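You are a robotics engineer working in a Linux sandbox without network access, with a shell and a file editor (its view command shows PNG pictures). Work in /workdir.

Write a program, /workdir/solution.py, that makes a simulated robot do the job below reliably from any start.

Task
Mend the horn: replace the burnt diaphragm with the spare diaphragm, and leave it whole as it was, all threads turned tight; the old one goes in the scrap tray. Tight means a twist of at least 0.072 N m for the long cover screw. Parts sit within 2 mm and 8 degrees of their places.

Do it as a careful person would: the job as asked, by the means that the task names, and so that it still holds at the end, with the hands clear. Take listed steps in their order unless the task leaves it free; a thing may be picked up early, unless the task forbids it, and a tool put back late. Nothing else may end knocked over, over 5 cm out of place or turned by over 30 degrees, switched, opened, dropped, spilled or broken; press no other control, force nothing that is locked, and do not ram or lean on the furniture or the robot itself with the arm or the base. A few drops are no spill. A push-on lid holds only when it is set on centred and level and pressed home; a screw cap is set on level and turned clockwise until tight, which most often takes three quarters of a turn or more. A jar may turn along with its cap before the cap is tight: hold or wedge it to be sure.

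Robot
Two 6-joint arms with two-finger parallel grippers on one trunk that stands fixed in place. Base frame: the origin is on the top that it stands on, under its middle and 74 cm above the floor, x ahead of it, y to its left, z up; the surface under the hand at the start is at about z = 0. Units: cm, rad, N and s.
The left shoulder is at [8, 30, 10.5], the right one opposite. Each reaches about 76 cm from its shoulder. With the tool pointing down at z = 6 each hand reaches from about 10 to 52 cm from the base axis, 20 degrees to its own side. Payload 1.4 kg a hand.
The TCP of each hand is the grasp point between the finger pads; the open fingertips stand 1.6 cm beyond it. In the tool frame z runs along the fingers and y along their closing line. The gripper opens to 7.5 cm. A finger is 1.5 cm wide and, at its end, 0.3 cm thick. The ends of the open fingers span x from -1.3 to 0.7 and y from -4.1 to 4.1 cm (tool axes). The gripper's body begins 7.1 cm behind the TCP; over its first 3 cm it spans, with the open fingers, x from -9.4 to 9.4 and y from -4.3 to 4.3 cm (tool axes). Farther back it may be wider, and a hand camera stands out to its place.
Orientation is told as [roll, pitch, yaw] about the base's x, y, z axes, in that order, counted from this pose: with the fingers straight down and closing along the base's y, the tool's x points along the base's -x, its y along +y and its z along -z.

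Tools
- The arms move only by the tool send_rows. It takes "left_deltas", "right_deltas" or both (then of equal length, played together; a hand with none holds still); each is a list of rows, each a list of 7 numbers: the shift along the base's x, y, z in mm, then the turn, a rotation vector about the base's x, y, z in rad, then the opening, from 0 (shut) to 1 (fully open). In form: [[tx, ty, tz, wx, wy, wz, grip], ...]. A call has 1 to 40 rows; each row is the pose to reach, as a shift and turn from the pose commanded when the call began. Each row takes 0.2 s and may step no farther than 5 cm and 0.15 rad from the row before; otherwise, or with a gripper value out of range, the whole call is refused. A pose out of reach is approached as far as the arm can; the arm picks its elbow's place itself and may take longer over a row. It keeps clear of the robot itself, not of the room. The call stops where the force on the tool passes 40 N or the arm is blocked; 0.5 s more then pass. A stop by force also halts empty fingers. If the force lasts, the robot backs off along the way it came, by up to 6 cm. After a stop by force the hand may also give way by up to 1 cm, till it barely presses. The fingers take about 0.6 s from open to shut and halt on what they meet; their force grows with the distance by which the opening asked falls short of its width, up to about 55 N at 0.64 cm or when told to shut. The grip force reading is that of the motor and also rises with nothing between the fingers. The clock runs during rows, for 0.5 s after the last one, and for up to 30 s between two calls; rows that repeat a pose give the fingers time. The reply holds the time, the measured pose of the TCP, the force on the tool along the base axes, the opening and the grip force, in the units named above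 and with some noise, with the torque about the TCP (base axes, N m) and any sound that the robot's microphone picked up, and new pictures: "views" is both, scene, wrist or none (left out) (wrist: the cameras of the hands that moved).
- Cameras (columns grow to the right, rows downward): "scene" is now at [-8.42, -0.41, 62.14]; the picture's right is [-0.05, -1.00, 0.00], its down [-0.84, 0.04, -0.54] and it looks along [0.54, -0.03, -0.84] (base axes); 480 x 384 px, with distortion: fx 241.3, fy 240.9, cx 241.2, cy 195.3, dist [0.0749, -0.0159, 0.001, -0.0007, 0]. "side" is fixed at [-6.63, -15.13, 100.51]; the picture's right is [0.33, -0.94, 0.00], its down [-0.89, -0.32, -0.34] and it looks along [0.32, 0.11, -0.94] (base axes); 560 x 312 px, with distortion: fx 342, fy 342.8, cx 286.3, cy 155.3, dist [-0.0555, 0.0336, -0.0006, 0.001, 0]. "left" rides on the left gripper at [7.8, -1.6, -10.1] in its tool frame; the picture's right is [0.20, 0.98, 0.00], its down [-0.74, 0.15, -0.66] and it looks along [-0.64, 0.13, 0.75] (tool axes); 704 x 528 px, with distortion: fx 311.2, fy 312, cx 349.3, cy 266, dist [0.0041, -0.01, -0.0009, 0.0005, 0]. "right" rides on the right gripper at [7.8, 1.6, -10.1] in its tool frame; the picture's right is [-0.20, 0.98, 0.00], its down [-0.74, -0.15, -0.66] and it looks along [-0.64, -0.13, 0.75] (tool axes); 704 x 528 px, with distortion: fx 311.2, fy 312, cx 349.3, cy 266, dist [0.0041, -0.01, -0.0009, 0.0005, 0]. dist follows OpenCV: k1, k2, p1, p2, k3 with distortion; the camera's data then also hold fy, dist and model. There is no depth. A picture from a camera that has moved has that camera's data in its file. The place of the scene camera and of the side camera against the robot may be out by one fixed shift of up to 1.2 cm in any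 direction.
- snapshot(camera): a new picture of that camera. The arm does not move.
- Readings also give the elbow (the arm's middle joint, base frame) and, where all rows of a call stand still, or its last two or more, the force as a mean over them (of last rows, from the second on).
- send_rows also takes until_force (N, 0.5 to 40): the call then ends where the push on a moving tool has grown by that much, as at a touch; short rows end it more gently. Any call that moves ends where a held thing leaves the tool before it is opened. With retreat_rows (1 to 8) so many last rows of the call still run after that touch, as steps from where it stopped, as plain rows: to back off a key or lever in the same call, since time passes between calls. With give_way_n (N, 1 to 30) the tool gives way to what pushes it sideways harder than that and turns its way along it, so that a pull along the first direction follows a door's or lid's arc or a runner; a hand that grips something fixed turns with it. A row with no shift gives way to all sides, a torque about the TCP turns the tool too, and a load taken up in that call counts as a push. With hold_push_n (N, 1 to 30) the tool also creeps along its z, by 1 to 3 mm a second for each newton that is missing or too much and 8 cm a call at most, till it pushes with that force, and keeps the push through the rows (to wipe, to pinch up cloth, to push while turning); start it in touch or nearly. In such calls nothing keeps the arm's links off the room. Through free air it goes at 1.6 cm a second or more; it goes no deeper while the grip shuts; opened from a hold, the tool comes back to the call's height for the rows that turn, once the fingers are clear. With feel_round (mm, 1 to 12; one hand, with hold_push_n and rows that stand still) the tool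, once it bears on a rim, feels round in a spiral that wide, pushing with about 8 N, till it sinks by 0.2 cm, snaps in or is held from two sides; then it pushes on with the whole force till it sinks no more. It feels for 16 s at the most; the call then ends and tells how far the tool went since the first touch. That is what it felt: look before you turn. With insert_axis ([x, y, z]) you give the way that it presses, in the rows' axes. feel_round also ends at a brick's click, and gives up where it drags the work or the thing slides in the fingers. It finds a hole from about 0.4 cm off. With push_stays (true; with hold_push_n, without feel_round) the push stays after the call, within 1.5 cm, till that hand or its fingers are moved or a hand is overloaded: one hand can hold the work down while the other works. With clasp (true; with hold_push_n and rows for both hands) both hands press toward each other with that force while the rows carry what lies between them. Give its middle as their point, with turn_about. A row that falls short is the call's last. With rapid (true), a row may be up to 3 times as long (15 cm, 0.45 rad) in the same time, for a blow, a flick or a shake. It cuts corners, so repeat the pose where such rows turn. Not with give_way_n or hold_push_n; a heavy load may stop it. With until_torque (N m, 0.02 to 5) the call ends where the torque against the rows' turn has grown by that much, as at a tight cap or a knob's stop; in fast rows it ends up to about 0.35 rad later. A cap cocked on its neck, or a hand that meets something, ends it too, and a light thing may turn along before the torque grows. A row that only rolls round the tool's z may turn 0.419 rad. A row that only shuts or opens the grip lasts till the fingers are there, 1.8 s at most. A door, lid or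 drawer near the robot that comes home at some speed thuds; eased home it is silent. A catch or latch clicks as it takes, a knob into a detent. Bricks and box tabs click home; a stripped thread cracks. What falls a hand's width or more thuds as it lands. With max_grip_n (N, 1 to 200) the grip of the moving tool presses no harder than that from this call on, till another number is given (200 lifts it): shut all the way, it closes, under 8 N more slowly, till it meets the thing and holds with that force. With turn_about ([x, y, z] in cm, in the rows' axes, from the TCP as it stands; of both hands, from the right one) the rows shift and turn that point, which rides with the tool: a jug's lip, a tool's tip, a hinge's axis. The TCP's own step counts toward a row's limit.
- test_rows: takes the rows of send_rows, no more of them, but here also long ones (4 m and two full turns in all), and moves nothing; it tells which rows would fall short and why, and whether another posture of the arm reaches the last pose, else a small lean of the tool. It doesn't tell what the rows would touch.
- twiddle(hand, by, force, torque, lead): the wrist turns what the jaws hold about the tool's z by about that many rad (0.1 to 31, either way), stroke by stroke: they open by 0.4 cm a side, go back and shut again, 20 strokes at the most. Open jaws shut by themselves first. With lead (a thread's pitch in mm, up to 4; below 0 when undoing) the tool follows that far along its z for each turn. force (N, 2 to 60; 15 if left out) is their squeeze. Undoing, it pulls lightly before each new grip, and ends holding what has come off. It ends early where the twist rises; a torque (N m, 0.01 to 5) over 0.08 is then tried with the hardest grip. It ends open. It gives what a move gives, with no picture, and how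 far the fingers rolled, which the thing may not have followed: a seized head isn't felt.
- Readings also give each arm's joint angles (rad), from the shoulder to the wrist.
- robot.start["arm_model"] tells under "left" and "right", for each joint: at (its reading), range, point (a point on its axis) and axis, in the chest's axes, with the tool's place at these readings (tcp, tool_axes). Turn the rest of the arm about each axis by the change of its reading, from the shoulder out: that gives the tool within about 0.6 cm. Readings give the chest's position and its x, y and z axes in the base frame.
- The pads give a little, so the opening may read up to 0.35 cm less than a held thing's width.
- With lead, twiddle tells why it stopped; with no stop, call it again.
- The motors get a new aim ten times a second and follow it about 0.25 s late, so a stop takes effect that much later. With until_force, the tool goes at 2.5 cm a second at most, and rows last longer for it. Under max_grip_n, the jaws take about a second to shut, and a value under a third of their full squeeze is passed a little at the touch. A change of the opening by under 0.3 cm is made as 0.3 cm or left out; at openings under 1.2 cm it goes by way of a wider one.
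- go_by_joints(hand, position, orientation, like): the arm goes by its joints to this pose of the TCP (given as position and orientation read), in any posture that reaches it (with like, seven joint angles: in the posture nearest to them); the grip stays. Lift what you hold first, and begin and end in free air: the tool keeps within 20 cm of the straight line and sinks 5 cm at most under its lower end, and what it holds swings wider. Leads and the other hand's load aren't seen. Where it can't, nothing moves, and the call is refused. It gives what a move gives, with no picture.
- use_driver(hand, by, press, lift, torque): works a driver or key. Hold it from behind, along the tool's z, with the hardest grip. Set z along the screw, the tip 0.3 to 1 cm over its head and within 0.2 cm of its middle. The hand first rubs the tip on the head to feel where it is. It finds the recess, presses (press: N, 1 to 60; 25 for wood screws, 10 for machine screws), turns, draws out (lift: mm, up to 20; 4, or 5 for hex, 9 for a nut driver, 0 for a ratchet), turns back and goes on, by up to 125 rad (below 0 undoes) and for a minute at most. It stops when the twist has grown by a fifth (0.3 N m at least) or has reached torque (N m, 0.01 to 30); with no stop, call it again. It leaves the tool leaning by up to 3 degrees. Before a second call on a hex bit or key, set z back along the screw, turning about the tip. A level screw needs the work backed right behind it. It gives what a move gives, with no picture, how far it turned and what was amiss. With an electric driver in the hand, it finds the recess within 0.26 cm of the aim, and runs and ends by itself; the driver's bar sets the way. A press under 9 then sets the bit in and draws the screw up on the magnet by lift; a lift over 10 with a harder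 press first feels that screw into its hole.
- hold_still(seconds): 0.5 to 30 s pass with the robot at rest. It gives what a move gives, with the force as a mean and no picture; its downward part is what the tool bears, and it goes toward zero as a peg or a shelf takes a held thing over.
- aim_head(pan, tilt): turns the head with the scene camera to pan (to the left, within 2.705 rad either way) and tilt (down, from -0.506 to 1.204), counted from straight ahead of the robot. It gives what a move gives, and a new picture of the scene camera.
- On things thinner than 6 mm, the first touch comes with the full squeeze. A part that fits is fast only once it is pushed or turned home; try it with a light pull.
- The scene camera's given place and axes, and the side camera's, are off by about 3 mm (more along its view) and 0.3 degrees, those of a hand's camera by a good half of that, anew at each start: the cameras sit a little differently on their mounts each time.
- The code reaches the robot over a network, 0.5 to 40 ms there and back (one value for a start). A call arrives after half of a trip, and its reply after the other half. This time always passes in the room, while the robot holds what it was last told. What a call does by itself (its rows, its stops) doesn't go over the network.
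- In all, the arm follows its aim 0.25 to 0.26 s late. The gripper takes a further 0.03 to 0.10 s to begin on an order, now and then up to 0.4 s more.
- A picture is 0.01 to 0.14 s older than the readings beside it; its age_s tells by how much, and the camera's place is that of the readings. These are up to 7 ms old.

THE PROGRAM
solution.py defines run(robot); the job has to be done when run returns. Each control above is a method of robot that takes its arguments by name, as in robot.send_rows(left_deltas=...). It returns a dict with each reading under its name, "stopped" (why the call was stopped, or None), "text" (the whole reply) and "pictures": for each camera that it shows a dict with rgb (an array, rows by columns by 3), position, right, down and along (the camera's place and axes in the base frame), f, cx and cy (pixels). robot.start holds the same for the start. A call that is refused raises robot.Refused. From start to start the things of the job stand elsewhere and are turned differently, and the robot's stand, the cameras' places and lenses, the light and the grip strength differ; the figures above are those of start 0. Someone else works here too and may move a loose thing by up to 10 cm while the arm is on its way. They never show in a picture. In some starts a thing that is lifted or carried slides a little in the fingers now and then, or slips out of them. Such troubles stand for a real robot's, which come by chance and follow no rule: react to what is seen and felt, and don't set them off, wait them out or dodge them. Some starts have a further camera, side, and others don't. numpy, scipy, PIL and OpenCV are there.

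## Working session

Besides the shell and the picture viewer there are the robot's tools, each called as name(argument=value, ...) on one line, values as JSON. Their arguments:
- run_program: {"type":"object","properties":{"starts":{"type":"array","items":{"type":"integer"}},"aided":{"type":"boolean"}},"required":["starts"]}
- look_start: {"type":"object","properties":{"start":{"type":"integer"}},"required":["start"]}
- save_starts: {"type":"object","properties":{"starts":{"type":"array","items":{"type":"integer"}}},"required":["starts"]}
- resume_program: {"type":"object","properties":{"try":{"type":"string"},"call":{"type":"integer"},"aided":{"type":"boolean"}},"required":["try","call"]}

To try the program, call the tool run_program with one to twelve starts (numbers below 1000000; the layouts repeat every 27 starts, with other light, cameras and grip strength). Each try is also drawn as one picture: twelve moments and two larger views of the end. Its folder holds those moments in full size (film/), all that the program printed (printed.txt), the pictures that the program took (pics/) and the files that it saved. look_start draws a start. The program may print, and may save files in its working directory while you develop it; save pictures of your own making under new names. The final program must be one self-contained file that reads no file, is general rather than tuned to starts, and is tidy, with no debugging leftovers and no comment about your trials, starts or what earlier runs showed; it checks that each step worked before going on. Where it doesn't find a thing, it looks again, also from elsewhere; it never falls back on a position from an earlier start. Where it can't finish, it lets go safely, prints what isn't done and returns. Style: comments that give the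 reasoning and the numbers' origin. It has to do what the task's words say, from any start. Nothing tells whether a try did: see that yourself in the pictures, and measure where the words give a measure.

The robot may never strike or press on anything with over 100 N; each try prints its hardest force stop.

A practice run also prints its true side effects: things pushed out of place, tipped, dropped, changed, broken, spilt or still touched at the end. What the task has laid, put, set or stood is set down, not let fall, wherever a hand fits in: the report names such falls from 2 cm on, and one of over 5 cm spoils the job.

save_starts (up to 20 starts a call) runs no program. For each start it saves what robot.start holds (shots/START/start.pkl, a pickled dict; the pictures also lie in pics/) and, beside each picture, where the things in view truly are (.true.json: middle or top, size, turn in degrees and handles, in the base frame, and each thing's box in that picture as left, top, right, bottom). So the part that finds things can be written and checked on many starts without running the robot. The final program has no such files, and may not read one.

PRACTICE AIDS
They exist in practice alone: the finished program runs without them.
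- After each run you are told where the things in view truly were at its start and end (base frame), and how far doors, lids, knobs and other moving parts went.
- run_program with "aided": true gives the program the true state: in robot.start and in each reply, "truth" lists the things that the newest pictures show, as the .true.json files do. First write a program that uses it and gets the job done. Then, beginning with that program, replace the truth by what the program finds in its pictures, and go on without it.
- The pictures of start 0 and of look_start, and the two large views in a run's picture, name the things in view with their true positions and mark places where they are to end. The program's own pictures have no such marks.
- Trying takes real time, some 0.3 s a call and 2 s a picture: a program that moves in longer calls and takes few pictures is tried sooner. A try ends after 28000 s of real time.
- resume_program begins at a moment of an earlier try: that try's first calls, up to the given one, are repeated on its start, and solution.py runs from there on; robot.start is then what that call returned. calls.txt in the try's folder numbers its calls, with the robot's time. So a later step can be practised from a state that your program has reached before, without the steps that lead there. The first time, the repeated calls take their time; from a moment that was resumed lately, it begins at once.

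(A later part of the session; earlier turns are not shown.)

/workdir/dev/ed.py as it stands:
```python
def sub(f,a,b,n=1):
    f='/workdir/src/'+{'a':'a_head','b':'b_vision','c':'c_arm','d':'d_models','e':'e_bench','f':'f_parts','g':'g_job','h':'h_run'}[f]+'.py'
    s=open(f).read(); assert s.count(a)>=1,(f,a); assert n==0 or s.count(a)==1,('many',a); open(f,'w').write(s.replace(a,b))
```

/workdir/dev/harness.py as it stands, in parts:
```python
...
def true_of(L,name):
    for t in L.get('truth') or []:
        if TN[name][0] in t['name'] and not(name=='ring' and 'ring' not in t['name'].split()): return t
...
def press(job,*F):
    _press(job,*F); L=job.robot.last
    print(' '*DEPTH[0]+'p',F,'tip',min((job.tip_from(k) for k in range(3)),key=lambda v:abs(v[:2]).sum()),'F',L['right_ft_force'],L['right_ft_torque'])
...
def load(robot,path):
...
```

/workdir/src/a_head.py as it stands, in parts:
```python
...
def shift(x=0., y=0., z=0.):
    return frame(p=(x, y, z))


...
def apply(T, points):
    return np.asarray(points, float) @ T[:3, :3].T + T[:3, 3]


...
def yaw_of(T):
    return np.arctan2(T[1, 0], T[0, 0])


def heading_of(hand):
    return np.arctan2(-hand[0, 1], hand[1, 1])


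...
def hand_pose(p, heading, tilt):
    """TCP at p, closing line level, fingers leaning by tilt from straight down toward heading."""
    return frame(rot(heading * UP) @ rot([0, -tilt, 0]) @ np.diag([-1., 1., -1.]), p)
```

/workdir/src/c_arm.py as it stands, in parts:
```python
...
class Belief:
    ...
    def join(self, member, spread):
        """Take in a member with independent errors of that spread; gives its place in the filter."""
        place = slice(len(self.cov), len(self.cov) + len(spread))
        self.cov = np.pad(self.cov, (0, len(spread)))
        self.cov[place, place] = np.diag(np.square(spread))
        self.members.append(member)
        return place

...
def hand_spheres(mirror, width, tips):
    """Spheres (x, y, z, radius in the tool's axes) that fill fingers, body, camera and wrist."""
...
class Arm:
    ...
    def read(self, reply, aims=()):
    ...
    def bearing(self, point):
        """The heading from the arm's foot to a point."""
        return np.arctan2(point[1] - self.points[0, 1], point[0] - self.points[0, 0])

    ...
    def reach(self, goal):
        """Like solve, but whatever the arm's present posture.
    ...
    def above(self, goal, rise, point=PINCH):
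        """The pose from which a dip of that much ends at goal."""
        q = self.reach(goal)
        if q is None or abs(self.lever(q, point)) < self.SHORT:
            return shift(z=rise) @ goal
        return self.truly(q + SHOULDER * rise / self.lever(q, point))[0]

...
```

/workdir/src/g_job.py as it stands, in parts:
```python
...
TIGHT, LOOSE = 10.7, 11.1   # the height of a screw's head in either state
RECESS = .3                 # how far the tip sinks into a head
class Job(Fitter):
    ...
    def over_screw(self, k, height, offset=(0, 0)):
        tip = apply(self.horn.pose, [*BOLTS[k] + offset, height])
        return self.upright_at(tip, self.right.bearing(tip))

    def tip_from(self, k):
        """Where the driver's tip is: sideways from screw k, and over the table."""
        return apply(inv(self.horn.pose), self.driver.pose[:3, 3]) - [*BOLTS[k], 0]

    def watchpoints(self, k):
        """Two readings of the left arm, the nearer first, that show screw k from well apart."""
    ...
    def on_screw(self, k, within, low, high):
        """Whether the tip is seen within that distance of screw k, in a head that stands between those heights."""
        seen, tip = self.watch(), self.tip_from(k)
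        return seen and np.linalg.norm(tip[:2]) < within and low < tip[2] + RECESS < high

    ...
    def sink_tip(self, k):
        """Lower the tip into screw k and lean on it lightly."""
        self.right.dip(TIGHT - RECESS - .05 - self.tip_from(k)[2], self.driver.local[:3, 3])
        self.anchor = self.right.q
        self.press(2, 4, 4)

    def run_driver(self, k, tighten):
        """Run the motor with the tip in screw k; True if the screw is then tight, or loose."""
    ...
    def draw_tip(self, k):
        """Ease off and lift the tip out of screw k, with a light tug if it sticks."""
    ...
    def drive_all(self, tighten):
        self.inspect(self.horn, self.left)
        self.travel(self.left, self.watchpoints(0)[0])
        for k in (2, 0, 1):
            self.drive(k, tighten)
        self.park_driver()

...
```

```bash
cd /workdir; cat > /tmp/e2.py <<'EE'
from ed import sub
sub('g','''RECESS = .3                 # how far the tip sinks into a head
''','''RECESS = .3                 # how far the tip sinks into a head
FINGERTIP = np.array([.6, 0, 1.8])              # the lowest point of a leaning hand, in the tool's axes
CORNERS = [(5.1, 7.1, .4), (-5.1, 7.1, .4)]     # on the flat rim of the horn's mouth, toward the left hand
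''')
sub('g','''    def run_motor(self, forces):
''','''    def pin_horn(self, k):
        """Hold the horn to the table with the left fingertips, for the clutch's twist can spin it round.

        The farther they are from screw k the better they hold. Without room for them, friction has to do.
        """
        arm, hand, options = self.left, hand_spheres(self.left.mirror, 0, False), []
        ahead = arm.bearing(self.horn.pose[:3, 3]) - yaw_of(self.horn.pose)
        for corner, swing, tilt in itertools.product(CORNERS, np.linspace(-.6, .8, 8), (.6, .7)):
            pose = hand_pose(corner, ahead + swing, tilt) @ shift(*-FINGERTIP)
            readings = [arm.reach(arm.above(self.horn.pose @ pose, rise, FINGERTIP)) for rise in (0, 2, 4)]
            room = -1 if any(q is None for q in readings) else self.room(arm, readings, hand).min()
            if room > .5:
                options.append((min(room, 1.2) + .1 * np.linalg.norm(corner[:2] - BOLTS[k]), pose))
        if options:
            pose = max(options, key=lambda option: option[0])[1]
            arm.grip(0, max_grip_n=20)
            with contextlib.suppress(GiveUp):
                self.travel(arm, arm.above(self.horn.pose @ pose, 4, FINGERTIP))
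                self.see(arm, self.horn)
                arm.go(arm.above(self.horn.pose @ pose, 1, FINGERTIP), pace=.8)
                arm.dip(-2, FINGERTIP)

    def run_motor(self, forces):
''')
sub('g','''        # The push shifts the screw and the cover by their play, about a millimetre each.
        if not tighten:
            return clicked is False and self.on_screw(k, .45, LOOSE - .2, LOOSE + .2)
''','''        if not tighten:
            # The push shifts the screw and the cover by their play, about a millimetre each.
            return clicked is False and self.on_screw(k, .45, LOOSE - .2, LOOSE + .2)
''')
sub('g','''        return not self.on_screw(k, .45, TIGHT + .2, LOOSE + .4) and clicked
''','''        return clicked and self.tip_from(k)[2] + RECESS < TIGHT + .2
''')
sub('g','''        top, offset = LOOSE if tighten else TIGHT, np.zeros(2)
''','''        low = high = LOOSE if tighten else TIGHT
        offset = np.zeros(2)
''')
sub('g','''            before = self.horn.pose
            self.sink_tip(k)
''','''            before, watchpoint = self.horn.pose, self.left.q
            self.sink_tip(k)
''')
sub('g','''TIGHT - .25, top + RECESS - .05)''','''low - .25, high + RECESS - .05)''')
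sub('g','''            done = landed and self.run_driver(k, tighten)
            self.draw_tip(k)
            # Any knock on the tip starts the motor for a moment. With a tight screw, that swings the horn round.
''','''            if landed and tighten:
                self.pin_horn(k)
            done = landed and self.run_driver(k, tighten)
            self.draw_tip(k)
            if landed and tighten:
                self.left.dip(4, FINGERTIP)
                self.travel(self.left, watchpoint)
                self.left.grip(7.5)
''')
sub('g','''            top = LOOSE
''','''            low, high = TIGHT if landed else low, LOOSE
''')
sub('g','''could not be turned')''','''is missing or could not be turned')''')
EE
cd dev; PYTHONPATH=. python /tmp/e2.py; cat > exp_pin.py <<'EE'
import harness
from harness import *
def run(robot,state,again=True):
    with open('log.txt','w',buffering=1) as f, contextlib.redirect_stdout(f):
        job=load(robot,state)
        def tr(tag):
            x=true_of(job.robot.hold_still(seconds=.5) and job.robot.snapshot(camera='scene'),'horn')
            print('[horn]',tag,x and (x['centre'],x['yaw']),'LF',job.robot.last['left_ft_force'])
        pin=Job.pin_horn
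        def pin2(s,k): tr('before pin'); pin(s,k); tr('pinned'); print('[tip]',apply(inv(s.horn.pose)@s.left.pose,FINGERTIP).round(2),'h %.2f'%heading_of(s.left.pose))
        Job.pin_horn=pin2
        rd=Job.run_driver
        def rd2(s,k,t):
            r=rd(s,k,t); tr('driven %s'%r)
            if again:
                s.press(3,1,1); s.press(4,4); print('[again]',rd(s,k,t)); tr('again')
            return r
        Job.run_driver=rd2
        try: job.drive_all(True)
        except Exception as e: print('FAILED',repr(e),traceback.format_exc())
        tr('end')
    for l in open('log.txt'):
        if l.startswith(('FAILED','[')) or 'STOPPED' in l: print(l.rstrip()[:200])
EE
cd ..; grep "STEP 11" runs/071_start101/log.txt runs/071_start58/log.txt; cat > solution.py <<'EE'
import sys; sys.path.insert(0,'/workdir/dev')
import exp_pin
def run(robot):
    exp_pin.run(robot,'/workdir/runs/071_start101/s11.pkl')
EE
cat > dev/t91.py <<'EE'
import sys; sys.path.insert(0,'/workdir/dev')
from lib import *
import lib
seen=set()
class Stop(Exception): pass
for f in sorted(glob.glob('/workdir/runs/0[67]*/s11.pkl')):
    job,n=pickle.load(open(f,'rb')); job.left.other,job.right.other=job.right,job.left
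    key=int(f.split('start')[1].split('/')[0])%27
    if key in seen or not hasattr(job,'left_end'): continue
    seen.add(key); o=[]
    L=job.left
    for k in range(3):
        job.right.q=job.right.reach(job.over_screw(k,10.8)); L.width=7.5; L.q=job.watchpoints(k)[k%2-1]
        def grip(w,**kw): L.width=w
        L.grip=grip
        def travel(arm,goal):
            q=arm.reach(goal); t=time.time()
            try: w=len(job.way(arm,q))
            except GiveUp: w='NOWAY'
            o.append('%s h%.2f t%.2f r%.1f way %s %.1fs'%(apply(inv(job.horn.pose)@goal,FINGERTIP)[:2].round(0),heading_of(goal),np.arccos(-goal[2,2]),job.room(arm,[q])[0],w,time.time()-t)); raise Stop
        job.travel=travel
        try: job.pin_horn(k); o.append('NONE')
        except Stop: pass
    print(key,' | '.join(o))
EE
python dev/t91.py
```

```text
runs/071_start101/log.txt:=== STEP 11 tighten the cover screws call 445 t 704.1 real 974
runs/071_start58/log.txt:=== STEP 11 tighten the cover screws call 434 t 737.3 real 1031
24 [-5.  6.] h-0.82 t0.69 r1.6 way 2 0.1s | [6. 7.] h-1.01 t0.78 r0.7 way 2 0.7s | [6. 7.] h-1.21 t0.68 r2.2 way 2 0.1s
25 [-5.  6.] h-0.49 t0.79 r1.7 way 2 0.1s | [6. 7.] h-1.09 t0.78 r0.7 way 2 0.7s | [6. 7.] h-1.29 t0.67 r2.2 way 2 0.1s
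13 [-4.  6.] h-0.77 t0.75 r1.3 way 2 0.1s | [6. 7.] h-1.17 t0.79 r0.7 way 2 0.7s | [6. 7.] h-1.37 t0.67 r2.3 way 2 0.2s
14 [-5.  6.] h-0.93 t0.72 r1.5 way 2 0.1s | [6. 7.] h-1.13 t0.79 r0.7 way 2 0.8s | [6. 7.] h-1.33 t0.68 r2.2 way 2 0.1s
15 [-5.  6.] h-0.73 t0.72 r1.5 way 2 0.1s | [6. 7.] h-1.12 t0.79 r0.7 way 2 0.7s | [6. 7.] h-1.32 t0.68 r2.2 way 2 0.1s
16 [-5.  6.] h-0.90 t0.70 r1.6 way 2 0.1s | [6. 7.] h-1.09 t0.78 r0.7 way 2 0.7s | [6. 7.] h-1.29 t0.67 r2.2 way 2 0.1s
7 [-5.  6.] h-0.91 t0.69 r1.6 way 2 0.1s | [6. 7.] h-1.11 t0.77 r0.7 way 2 0.8s | [6. 7.] h-1.31 t0.67 r2.2 way 2 0.1s
8 [-5.  6.] h-0.79 t0.70 r1.6 way 2 0.1s | [6. 7.] h-0.98 t0.79 r0.7 way 2 0.8s | [6. 7.] h-1.18 t0.68 r2.3 way 2 0.1s
21 [-5.  6.] h-0.70 t0.80 r1.7 way 2 0.1s | [6. 7.] h-1.09 t0.78 r0.7 way 2 0.8s | [6. 7.] h-1.09 t0.68 r2.4 way 2 0.1s
3 [-5.  6.] h-0.85 t0.69 r1.6 way 2 0.1s | [6. 7.] h-1.05 t0.78 r0.7 way 2 0.8s | [6. 7.] h-1.25 t0.68 r2.2 way 2 0.1s
5 [-5.  6.] h-0.89 t0.70 r1.6 way 2 0.1s | [6. 7.] h-1.09 t0.78 r0.7 way 2 0.8s | [6. 7.] h-1.29 t0.67 r2.2 way 2 0.1s
6 [-5.  6.] h-0.69 t0.79 r1.7 way 2 0.1s | [6. 7.] h-1.09 t0.78 r0.7 way 2 0.8s | [6. 7.] h-1.29 t0.67 r2.2 way 2 0.1s
9 [-5.  6.] h-0.87 t0.71 r1.5 way 2 0.1s | [6. 6.] h-1.07 t0.79 r0.8 way 2 0.8s | [6. 7.] h-1.27 t0.69 r2.1 way 2 0.1s
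11 [-4.  6.] h-0.77 t0.75 r1.3 way 2 0.1s | [6. 7.] h-1.17 t0.79 r0.7 way 2 0.8s | [6. 7.] h-1.37 t0.67 r2.3 way 2 0.2s
18 [-5.  6.] h-0.92 t0.72 r1.5 way 2 0.1s | [6. 7.] h-1.12 t0.79 r0.8 way 2 0.8s | [6. 7.] h-1.12 t0.69 r2.3 way 2 0.1s
23 [-5.  6.] h-0.71 t0.71 r1.5 way 2 0.1s | [6. 7.] h-1.10 t0.79 r0.7 way 2 0.8s | [6. 7.] h-1.30 t0.68 r2.2 way 2 0.1s
19 [-5.  6.] h-0.88 t0.70 r1.6 way 2 0.1s | [6. 7.] h-1.08 t0.78 r0.7 way 2 0.8s | [6. 7.] h-1.08 t0.68 r2.4 way 2 0.1s
20 [-5.  6.] h-0.70 t0.80 r1.6 way 2 0.1s | [6. 7.] h-1.09 t0.80 r0.8 way 2 0.8s | [6. 7.] h-1.29 t0.69 r2.2 way 2 0.1s
22 [-5.  6.] h-0.89 t0.70 r1.6 way 2 0.1s | [6. 7.] h-1.09 t0.78 r0.7 way 2 0.8s | [6. 7.] h-1.29 t0.67 r2.2 way 2 0.1s
4 [-5.  6.] h-0.94 t0.70 r1.6 way 2 0.1s | [6. 6.] h-1.14 t0.79 r0.8 way 2 0.8s | [6. 7.] h-1.34 t0.68 r2.1 way 2 0.1s
1 [-5.  6.] h-0.74 t0.72 r1.5 way 2 0.1s | [6. 7.] h-1.13 t0.79 r0.7 way 2 0.8s | [6. 7.] h-1.33 t0.68 r2.3 way 2 0.1s
10 [-5.  6.] h-0.85 t0.69 r1.7 way 2 0.1s | [6. 7.] h-1.05 t0.78 r0.8 way 2 0.8s | [6. 7.] h-1.25 t0.68 r2.2 way 2 0.1s
```

resume_program(try="071_start101", call=445, aided=true)

```text
start 101: the program ran to its end; ended at 817 s after 74 calls; force stops 0; side effects: hn horn was pushed out of place; hn drivers power is still touched; picture: runs/074_start101/film.png
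truly, at the start (base frame, cm): spare diaphragm middle [28.4, -26.1, 1.6], turned -121.0 degrees; blue driver cover middle [28.2, -10.0, 9.8], turned -90.0 degrees; scrap top [28.8, 18.0, 0.4], turned -90.0 degrees; way bar (green end pushed in: it drives in; red: o middle [32.8, -41.6, 10.8], slid to -0.5 (shut -0.5, open 0.5); electric cross screwdriver middle [32.6, -42.0, 15.9], turned -29.0 degrees; pink packing pad middle [29.7, -28.4, 0.4], turned -117.0 degrees; electric cross screwdriver shaft middle [32.5, -42.0, 5.5], turned to 0.1 degrees (shut 0.0, open 360.0); cross screwdriver middle [39.8, -46.2, 10.1], turned -29.0 degrees; tool block middle [36.2, -44.1, 3.5], turned -29.0 degrees; scrap tray middle [28.8, 18.0, 1.5], turned -90.0 degrees; speaker horn middle [27.8, -10.0, 4.2], turned -90.0 degrees; leaflet middle [52.2, -7.2, 13.3], turned -81.0 degrees; spirit bottle middle [13.3, -38.0, 4.1], turned -91.0 degrees; screw block middle [16.8, 6.0, 1.3], turned -90.0 degrees
truly, at the end (base frame, cm): spare diaphragm middle [20.6, -14.2, 8.6], turned 76.0 degrees; blue driver cover middle [20.1, -14.0, 9.8], turned 77.0 degrees; long cover screw middle [16.6, -13.2, 9.4], turned 173.0 degrees; long cover screw middle [22.3, -17.9, 9.5], turned -31.0 degrees; long cover screw middle [23.4, -11.2, 9.0], turned 113.0 degrees; burnt diaphragm middle [29.3, 17.6, 1.2], turned -58.0 degrees; scrap top [29.0, 17.9, 0.4], turned -90.0 degrees; electric cross screwdriver middle [15.9, -22.0, 31.0], turned 39.0 degrees; way bar (green end pushed in: it drives in; red: o middle [17.2, -21.6, 26.1], slid to 0.5 (shut -0.5, open 0.5); electric cross screwdriver shaft middle [17.9, -20.3, 20.9], turned to 13108.9 degrees (shut 0.0, open 360.0); speaker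 horn middle [20.6, -14.2, 4.2], turned 77.0 degrees; screw block middle [16.8, 6.0, 1.3], turned -90.0 degrees; pink packing pad middle [28.6, -30.8, 0.4], turned -102.0 degrees; spirit bottle middle [13.3, -38.0, 4.1], turned -91.0 degrees; leaflet middle [52.2, -7.2, 13.3], turned -81.0 degrees; scrap tray middle [29.0, 17.9, 1.5], turned -90.0 degrees
truly, parts that move: way bar (green end pushed in: it drives in; red: o slides from -5 (shut) to 5 (open) mm: -5 at the start, -5 to 5 on the way, 5 at the end; electric cross screwdriver shaft turns from 0 (shut) to 360 (open) degrees: 0.1 at the start, 0.1 to 15274.3 on the way, 13108.9 at the end
[horn] before pin ([27.8, -10.0, 4.2], -90.0) LF [-1.8, 0.5, 0.1]
[horn] pinned ([27.8, -10.0, 4.2], -90.0) LF [-2.6, 2.7, 6.0]
[tip] [5.13 7.02 0.46] h -1.30
[horn] driven True ([27.7, -10.0, 4.2], -92.0) LF [-3.5, 4.0, 5.8]
[again] False
[horn] again ([20.6, -14.1, 4.2], 77.0) LF [-2.0, 0.5, 0.5]
[turn] horn [-72. -42.  -0.  -0.   0. 166.] ERR [-9.1 -7.7  0.2] mm yaw -2 tilt 0
FAILED GiveUp('the right arm is held up on its way') Traceback (most recent call last):
[horn] end ([20.6, -14.2, 4.2], 77.0) LF [-1.2, 3.2, -1.1]
```

```bash
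cd /workdir; grep -v "^ *\. \|^ *\.  \|settle\|aim_driver" runs/074_start101/log.txt | cut -c1-150 | sed -n '3,40p'
```

```text
 > sink_tip(2) #458 t727
  = right.dip(-1.16, [13.23  0.02  8.47]) 0.15 at [ 25.68 -13.64  26.48] w 4.17 F [-3.9, -3.0, 1.8] calls 3
  p (2, 4, 4) tip [-0.05  0.2  10.78] F [1.3, -0.1, 1.4] [-0.04, 0.02, 0.08]
 = on_screw(2, 0.25, 10.85, 11.35) True [ 0.01  0.15 10.8 ]
   ## 465 taken
[horn] before pin ([27.8, -10.0, 4.2], -90.0) LF [-1.8, 0.5, 0.1]
 = left.grip(0) None at [29.69  1.02 16.77] w 0.00 F [-0.9, 0.1, -0.6] calls 4
 = left.dip(-2, [0.6 0.  1.8]) 0.83 at [32.22 -3.58  2.27] w 0.00 F [-2.8, 4.6, 5.4] calls 2
   ## 476 taken
[horn] pinned ([27.8, -10.0, 4.2], -90.0) LF [-2.6, 2.7, 6.0]
[tip] [5.13 7.02 0.46] h -1.30
 > run_driver(2, True) #476 t748
  p (7, 7) tip [-0.02  0.26 10.77] F [0.2, -0.7, -0.3] [0.04, 0.02, -0.01]
  p (10, 10) tip [-0.08  0.45 10.66] F [0.5, -0.8, 3.3] [0.01, -0.06, 0.06]
  p (13, 13) tip [-0.2   0.52 10.45] F [1.9, 1.1, 6.6] [0.1, -0.17, 0.03]
  p (17, 17) tip [-0.34  0.6  10.18] F [1.8, 1.3, 10.0] [0.16, -0.23, 0.1]
  p (17, 17) tip [-0.39  0.6  10.04] F [3.1, 2.1, 9.0] [0.25, -0.31, 0.03]
  p (17, 17) tip [-0.39  0.55  9.95] F [2.4, -1.2, 11.0] [0.28, 0.09, 0.57]
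   ## 483 heard: click
  p (17, 17) tip [-0.6   0.62  9.94] F [1.9, 0.9, 9.9] [0.05, -0.1, 0.13]
  p (13, 10, 7, 5, 5) tip [-0.29  0.41 10.39] F [0.0, 1.0, 1.9] [-0.11, -0.11, -0.05]
 < run_driver True
   ## 486 taken
[horn] driven True ([27.7, -10.0, 4.2], -92.0) LF [-3.5, 4.0, 5.8]
 p (3, 1, 1) tip [-0.22  0.2  10.44] F [0.1, 0.3, -2.5] [-0.09, -0.19, -0.05]
 p (4, 4) tip [-0.24  0.34 10.43] F [0.4, 1.0, -3.4] [0.11, -0.32, -0.02]
 > run_driver(2, True) #488 t760
  p (7, 7) tip [-0.29  0.44 10.4 ] F [1.1, 0.6, 2.7] [0.01, -0.25, 0.02]
  p (10, 10) tip [-1.11  1.14 10.32] F [0.6, 1.4, 1.0] [0.44, -0.38, 0.6]
  p (13, 13) tip [-2.9   2.25 10.14] F [0.5, -0.2, 5.8] [0.68, -0.2, 0.53]
  p (13, 10, 7, 5, 5) tip [-2.54  1.89 10.43] F [-1.1, -0.9, -0.7] [0.14, 0.14, 0.29]
 < run_driver False
[again] False
   ## 494 taken
[horn] again ([20.6, -14.1, 4.2], 77.0) LF [-2.0, 0.5, 0.5]
 p (3, 0, 0) tip [-2.45  1.68 10.46] F [0.2, 0.1, -1.5] [-0.07, 0.3, 0.31]
 = right.dip(1.84, [13.23  0.02  8.47]) -0.01 at [ 23.04 -13.26  28.08] w 4.17 F [-0.7, 1.2, -3.2] calls 3
 = left.dip(4, [0.6 0.  1.8]) -0.24 at [33.19 -4.42  6.12] w 0.00 F [0.2, -0.6, -0.7] calls 3
```

```bash
cd /workdir; awk '/STEP 11/,/STEP 12/' runs/064_start60/log.txt | grep -v "settle\|aim_driver\|driver [01]" | cut -c1-165 | sed 's/sd \[[^]]*\]//' | grep -A26 "run_driver(0" | head -28
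```

```text
 > run_driver(0, True) #538 t917
  p (7, 7) tip [-0.02 -0.13 10.86] F [-1.1, -0.7, 1.6] [0.01, -0.11, 0.03]
  p (10, 10) tip [-0.03 -0.14 10.88] F [0.3, -1.8, 3.0] [0.0, -0.12, 0.05]
  p (13, 13) tip [-0.02 -0.11 10.86] F [1.6, 0.4, 7.7] [-0.04, -0.15, 0.0]
  p (17, 17) tip [-0.24 -0.22 10.69] F [-0.2, -0.7, 10.9] [-0.02, 0.04, 0.02]
  p (17, 17) tip [-0.23 -0.22 10.53] F [-0.5, 0.4, 10.3] [-0.07, -0.07, 0.02]
  p (17, 17) tip [-0.25 -0.22 10.39] F [2.2, -0.3, 11.0] [0.12, 0.1, 0.45]
   ## 545 heard: click
  p (17, 17) tip [-0.26 -0.18 10.38] F [1.0, 0.2, 9.9] [-0.02, -0.22, 0.06]
  p (13, 10, 7, 5, 5) tip [-0.05  0.01 10.39] F [-1.0, 0.4, 1.0] [-0.02, 0.07, 0.02]
   .  547 l horn 1.00/202 step [-0.1  0.1 -0.   0.  -0.  -0.1]  ERR [ 7.3 -4.1 -0.4] mm yaw -1 tilt 0
  = on_screw(0, 0.45, 10.50, 10.90) True [ 0.05 -0.12 10.39]
 < run_driver True
 p (3, 0, 0) tip [-0.49  0.13 10.36] F [-0.7, -1.7, -4.2] [-0.02, 0.14, 0.22]
 = right.dip(1.94, [13.15 -0.03  8.64]) -0.22 at [ 42.3  -10.28  28.35] w 4.18 F [1.5, 0.5, -1.8] calls 3
> drive(1, True) #551 t931
  .M 555 l horn 0.60/145 step [ 0.5 25.5 -1.4  0.2  0.2 -5.3]  ERR [ 7.5 -7.3 -0.6] mm yaw 27 tilt 0
  .  558 l horn 0.70/149 step [-0.3  0.1 -0.1  0.1  0.   0.2]  ERR [ 8.6 -6.3 -0.6] mm yaw 28 tilt 0
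  .  563 l horn 0.70/149 step [-0.   0.1 -0.   0.   0.1  0.1]  ERR [ 9.2 -6.3 -0.6] mm yaw 28 tilt 0
 > sink_tip(1) #563 t951
  = right.dip(-1.10, [13.12 -0.04  8.64]) -0.06 at [38.41 -3.21 26.03] w 4.18 F [0.0, -1.0, -3.7] calls 2
  p (2, 4, 4) tip [-0.38 -0.36 10.06] F [-0.9, -1.0, -0.8] [-0.03, -0.04, -0.01]
  .  567 l horn 0.70/149 step [-0.   0.1  0.   0.   0.   0.1]  ERR [ 9.4 -6.2 -0.6] mm yaw 28 tilt 0
 = on_screw(1, 0.25, 10.45, 11.35) False [-0.42 -0.37 10.  ]
 p (3, 0, 0) tip [-0.22 -0.1  10.13] F [0.7, -0.4, -2.8] [0.0, -0.02, -0.01]
 = right.dip(2.17, [13.13 -0.04  8.64]) 0.12 at [37.62 -3.85 27.84] w 4.18 F [0.8, 1.1, -2.7] calls 3
  .  575 l horn 0.64/140 step [ 0.1 -0.1  0.2 -0.  -0.   0. ]  ERR [ 9.3 -6.2 -0.6] mm yaw 28 tilt 0
```

```bash
cd /workdir; cp -r src src_pin; python - <<'EE'
import re
s=open('solution_072.py').read()
rest=''.join(open(f'src/{n}').read() for n in ('a_head.py','b_vision.py','c_arm.py','d_models.py','e_bench.py','f_parts.py'))
h=open('src/h_run.py').read()
assert s.startswith(rest) and s.endswith(h)
open('src/g_job.py','w').write(s[len(rest):-len(h)])
EE
cat > /tmp/e2.py <<'EE'
from ed import sub
sub('g','''        top, offset = LOOSE if tighten else TIGHT, np.zeros(2)
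''','''        low = high = LOOSE if tighten else TIGHT
        offset = np.zeros(2)
''')
sub('g','''TIGHT - .25, top + RECESS - .05)''','''low - .25, high + RECESS - .05)''')
sub('g','''            top = LOOSE
''','''            low, high = TIGHT if landed else low, LOOSE
''')
sub('g','''could not be turned')''','''is missing or could not be turned')''')
sub('g','''(7, 10, 13, *([17] * 12 if tighten else [15] * 5))''','''(7, 10, 13, *([17] + [PUSH] * 11 if tighten else [15] * 5))''')
sub('g','''RECESS = .3                 # how far the tip sinks into a head
''','''RECESS = .3                 # how far the tip sinks into a head
PUSH = 21                   # N; a quarter more than the table's friction needs to hold the horn against the clutch
''')
sub('g','''        self.press(13, 10, 7, 5, 5)
''','''        self.press(*[17] * tighten, 13, 10, 7, 5, 5)
''')
sub('g','''lets go at about 0.2 N m. That twist stays''','''lets go at about 0.6 N m. Some of that twist stays''')
sub('g','''by up to 1 cm; off the head it runs away by over 2.''','''by up to 1.3 cm; off the head it runs on past 2.''')
sub('g','''[1, 1, .5]) > 1.5:''','''[1, 1, .5]) > 1.8:''')
EE
cd dev; PYTHONPATH=. python /tmp/e2.py; cd ..; awk 'length>120' src/*.py; bash dev/mk.sh ""
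```

```text
(no output)
```

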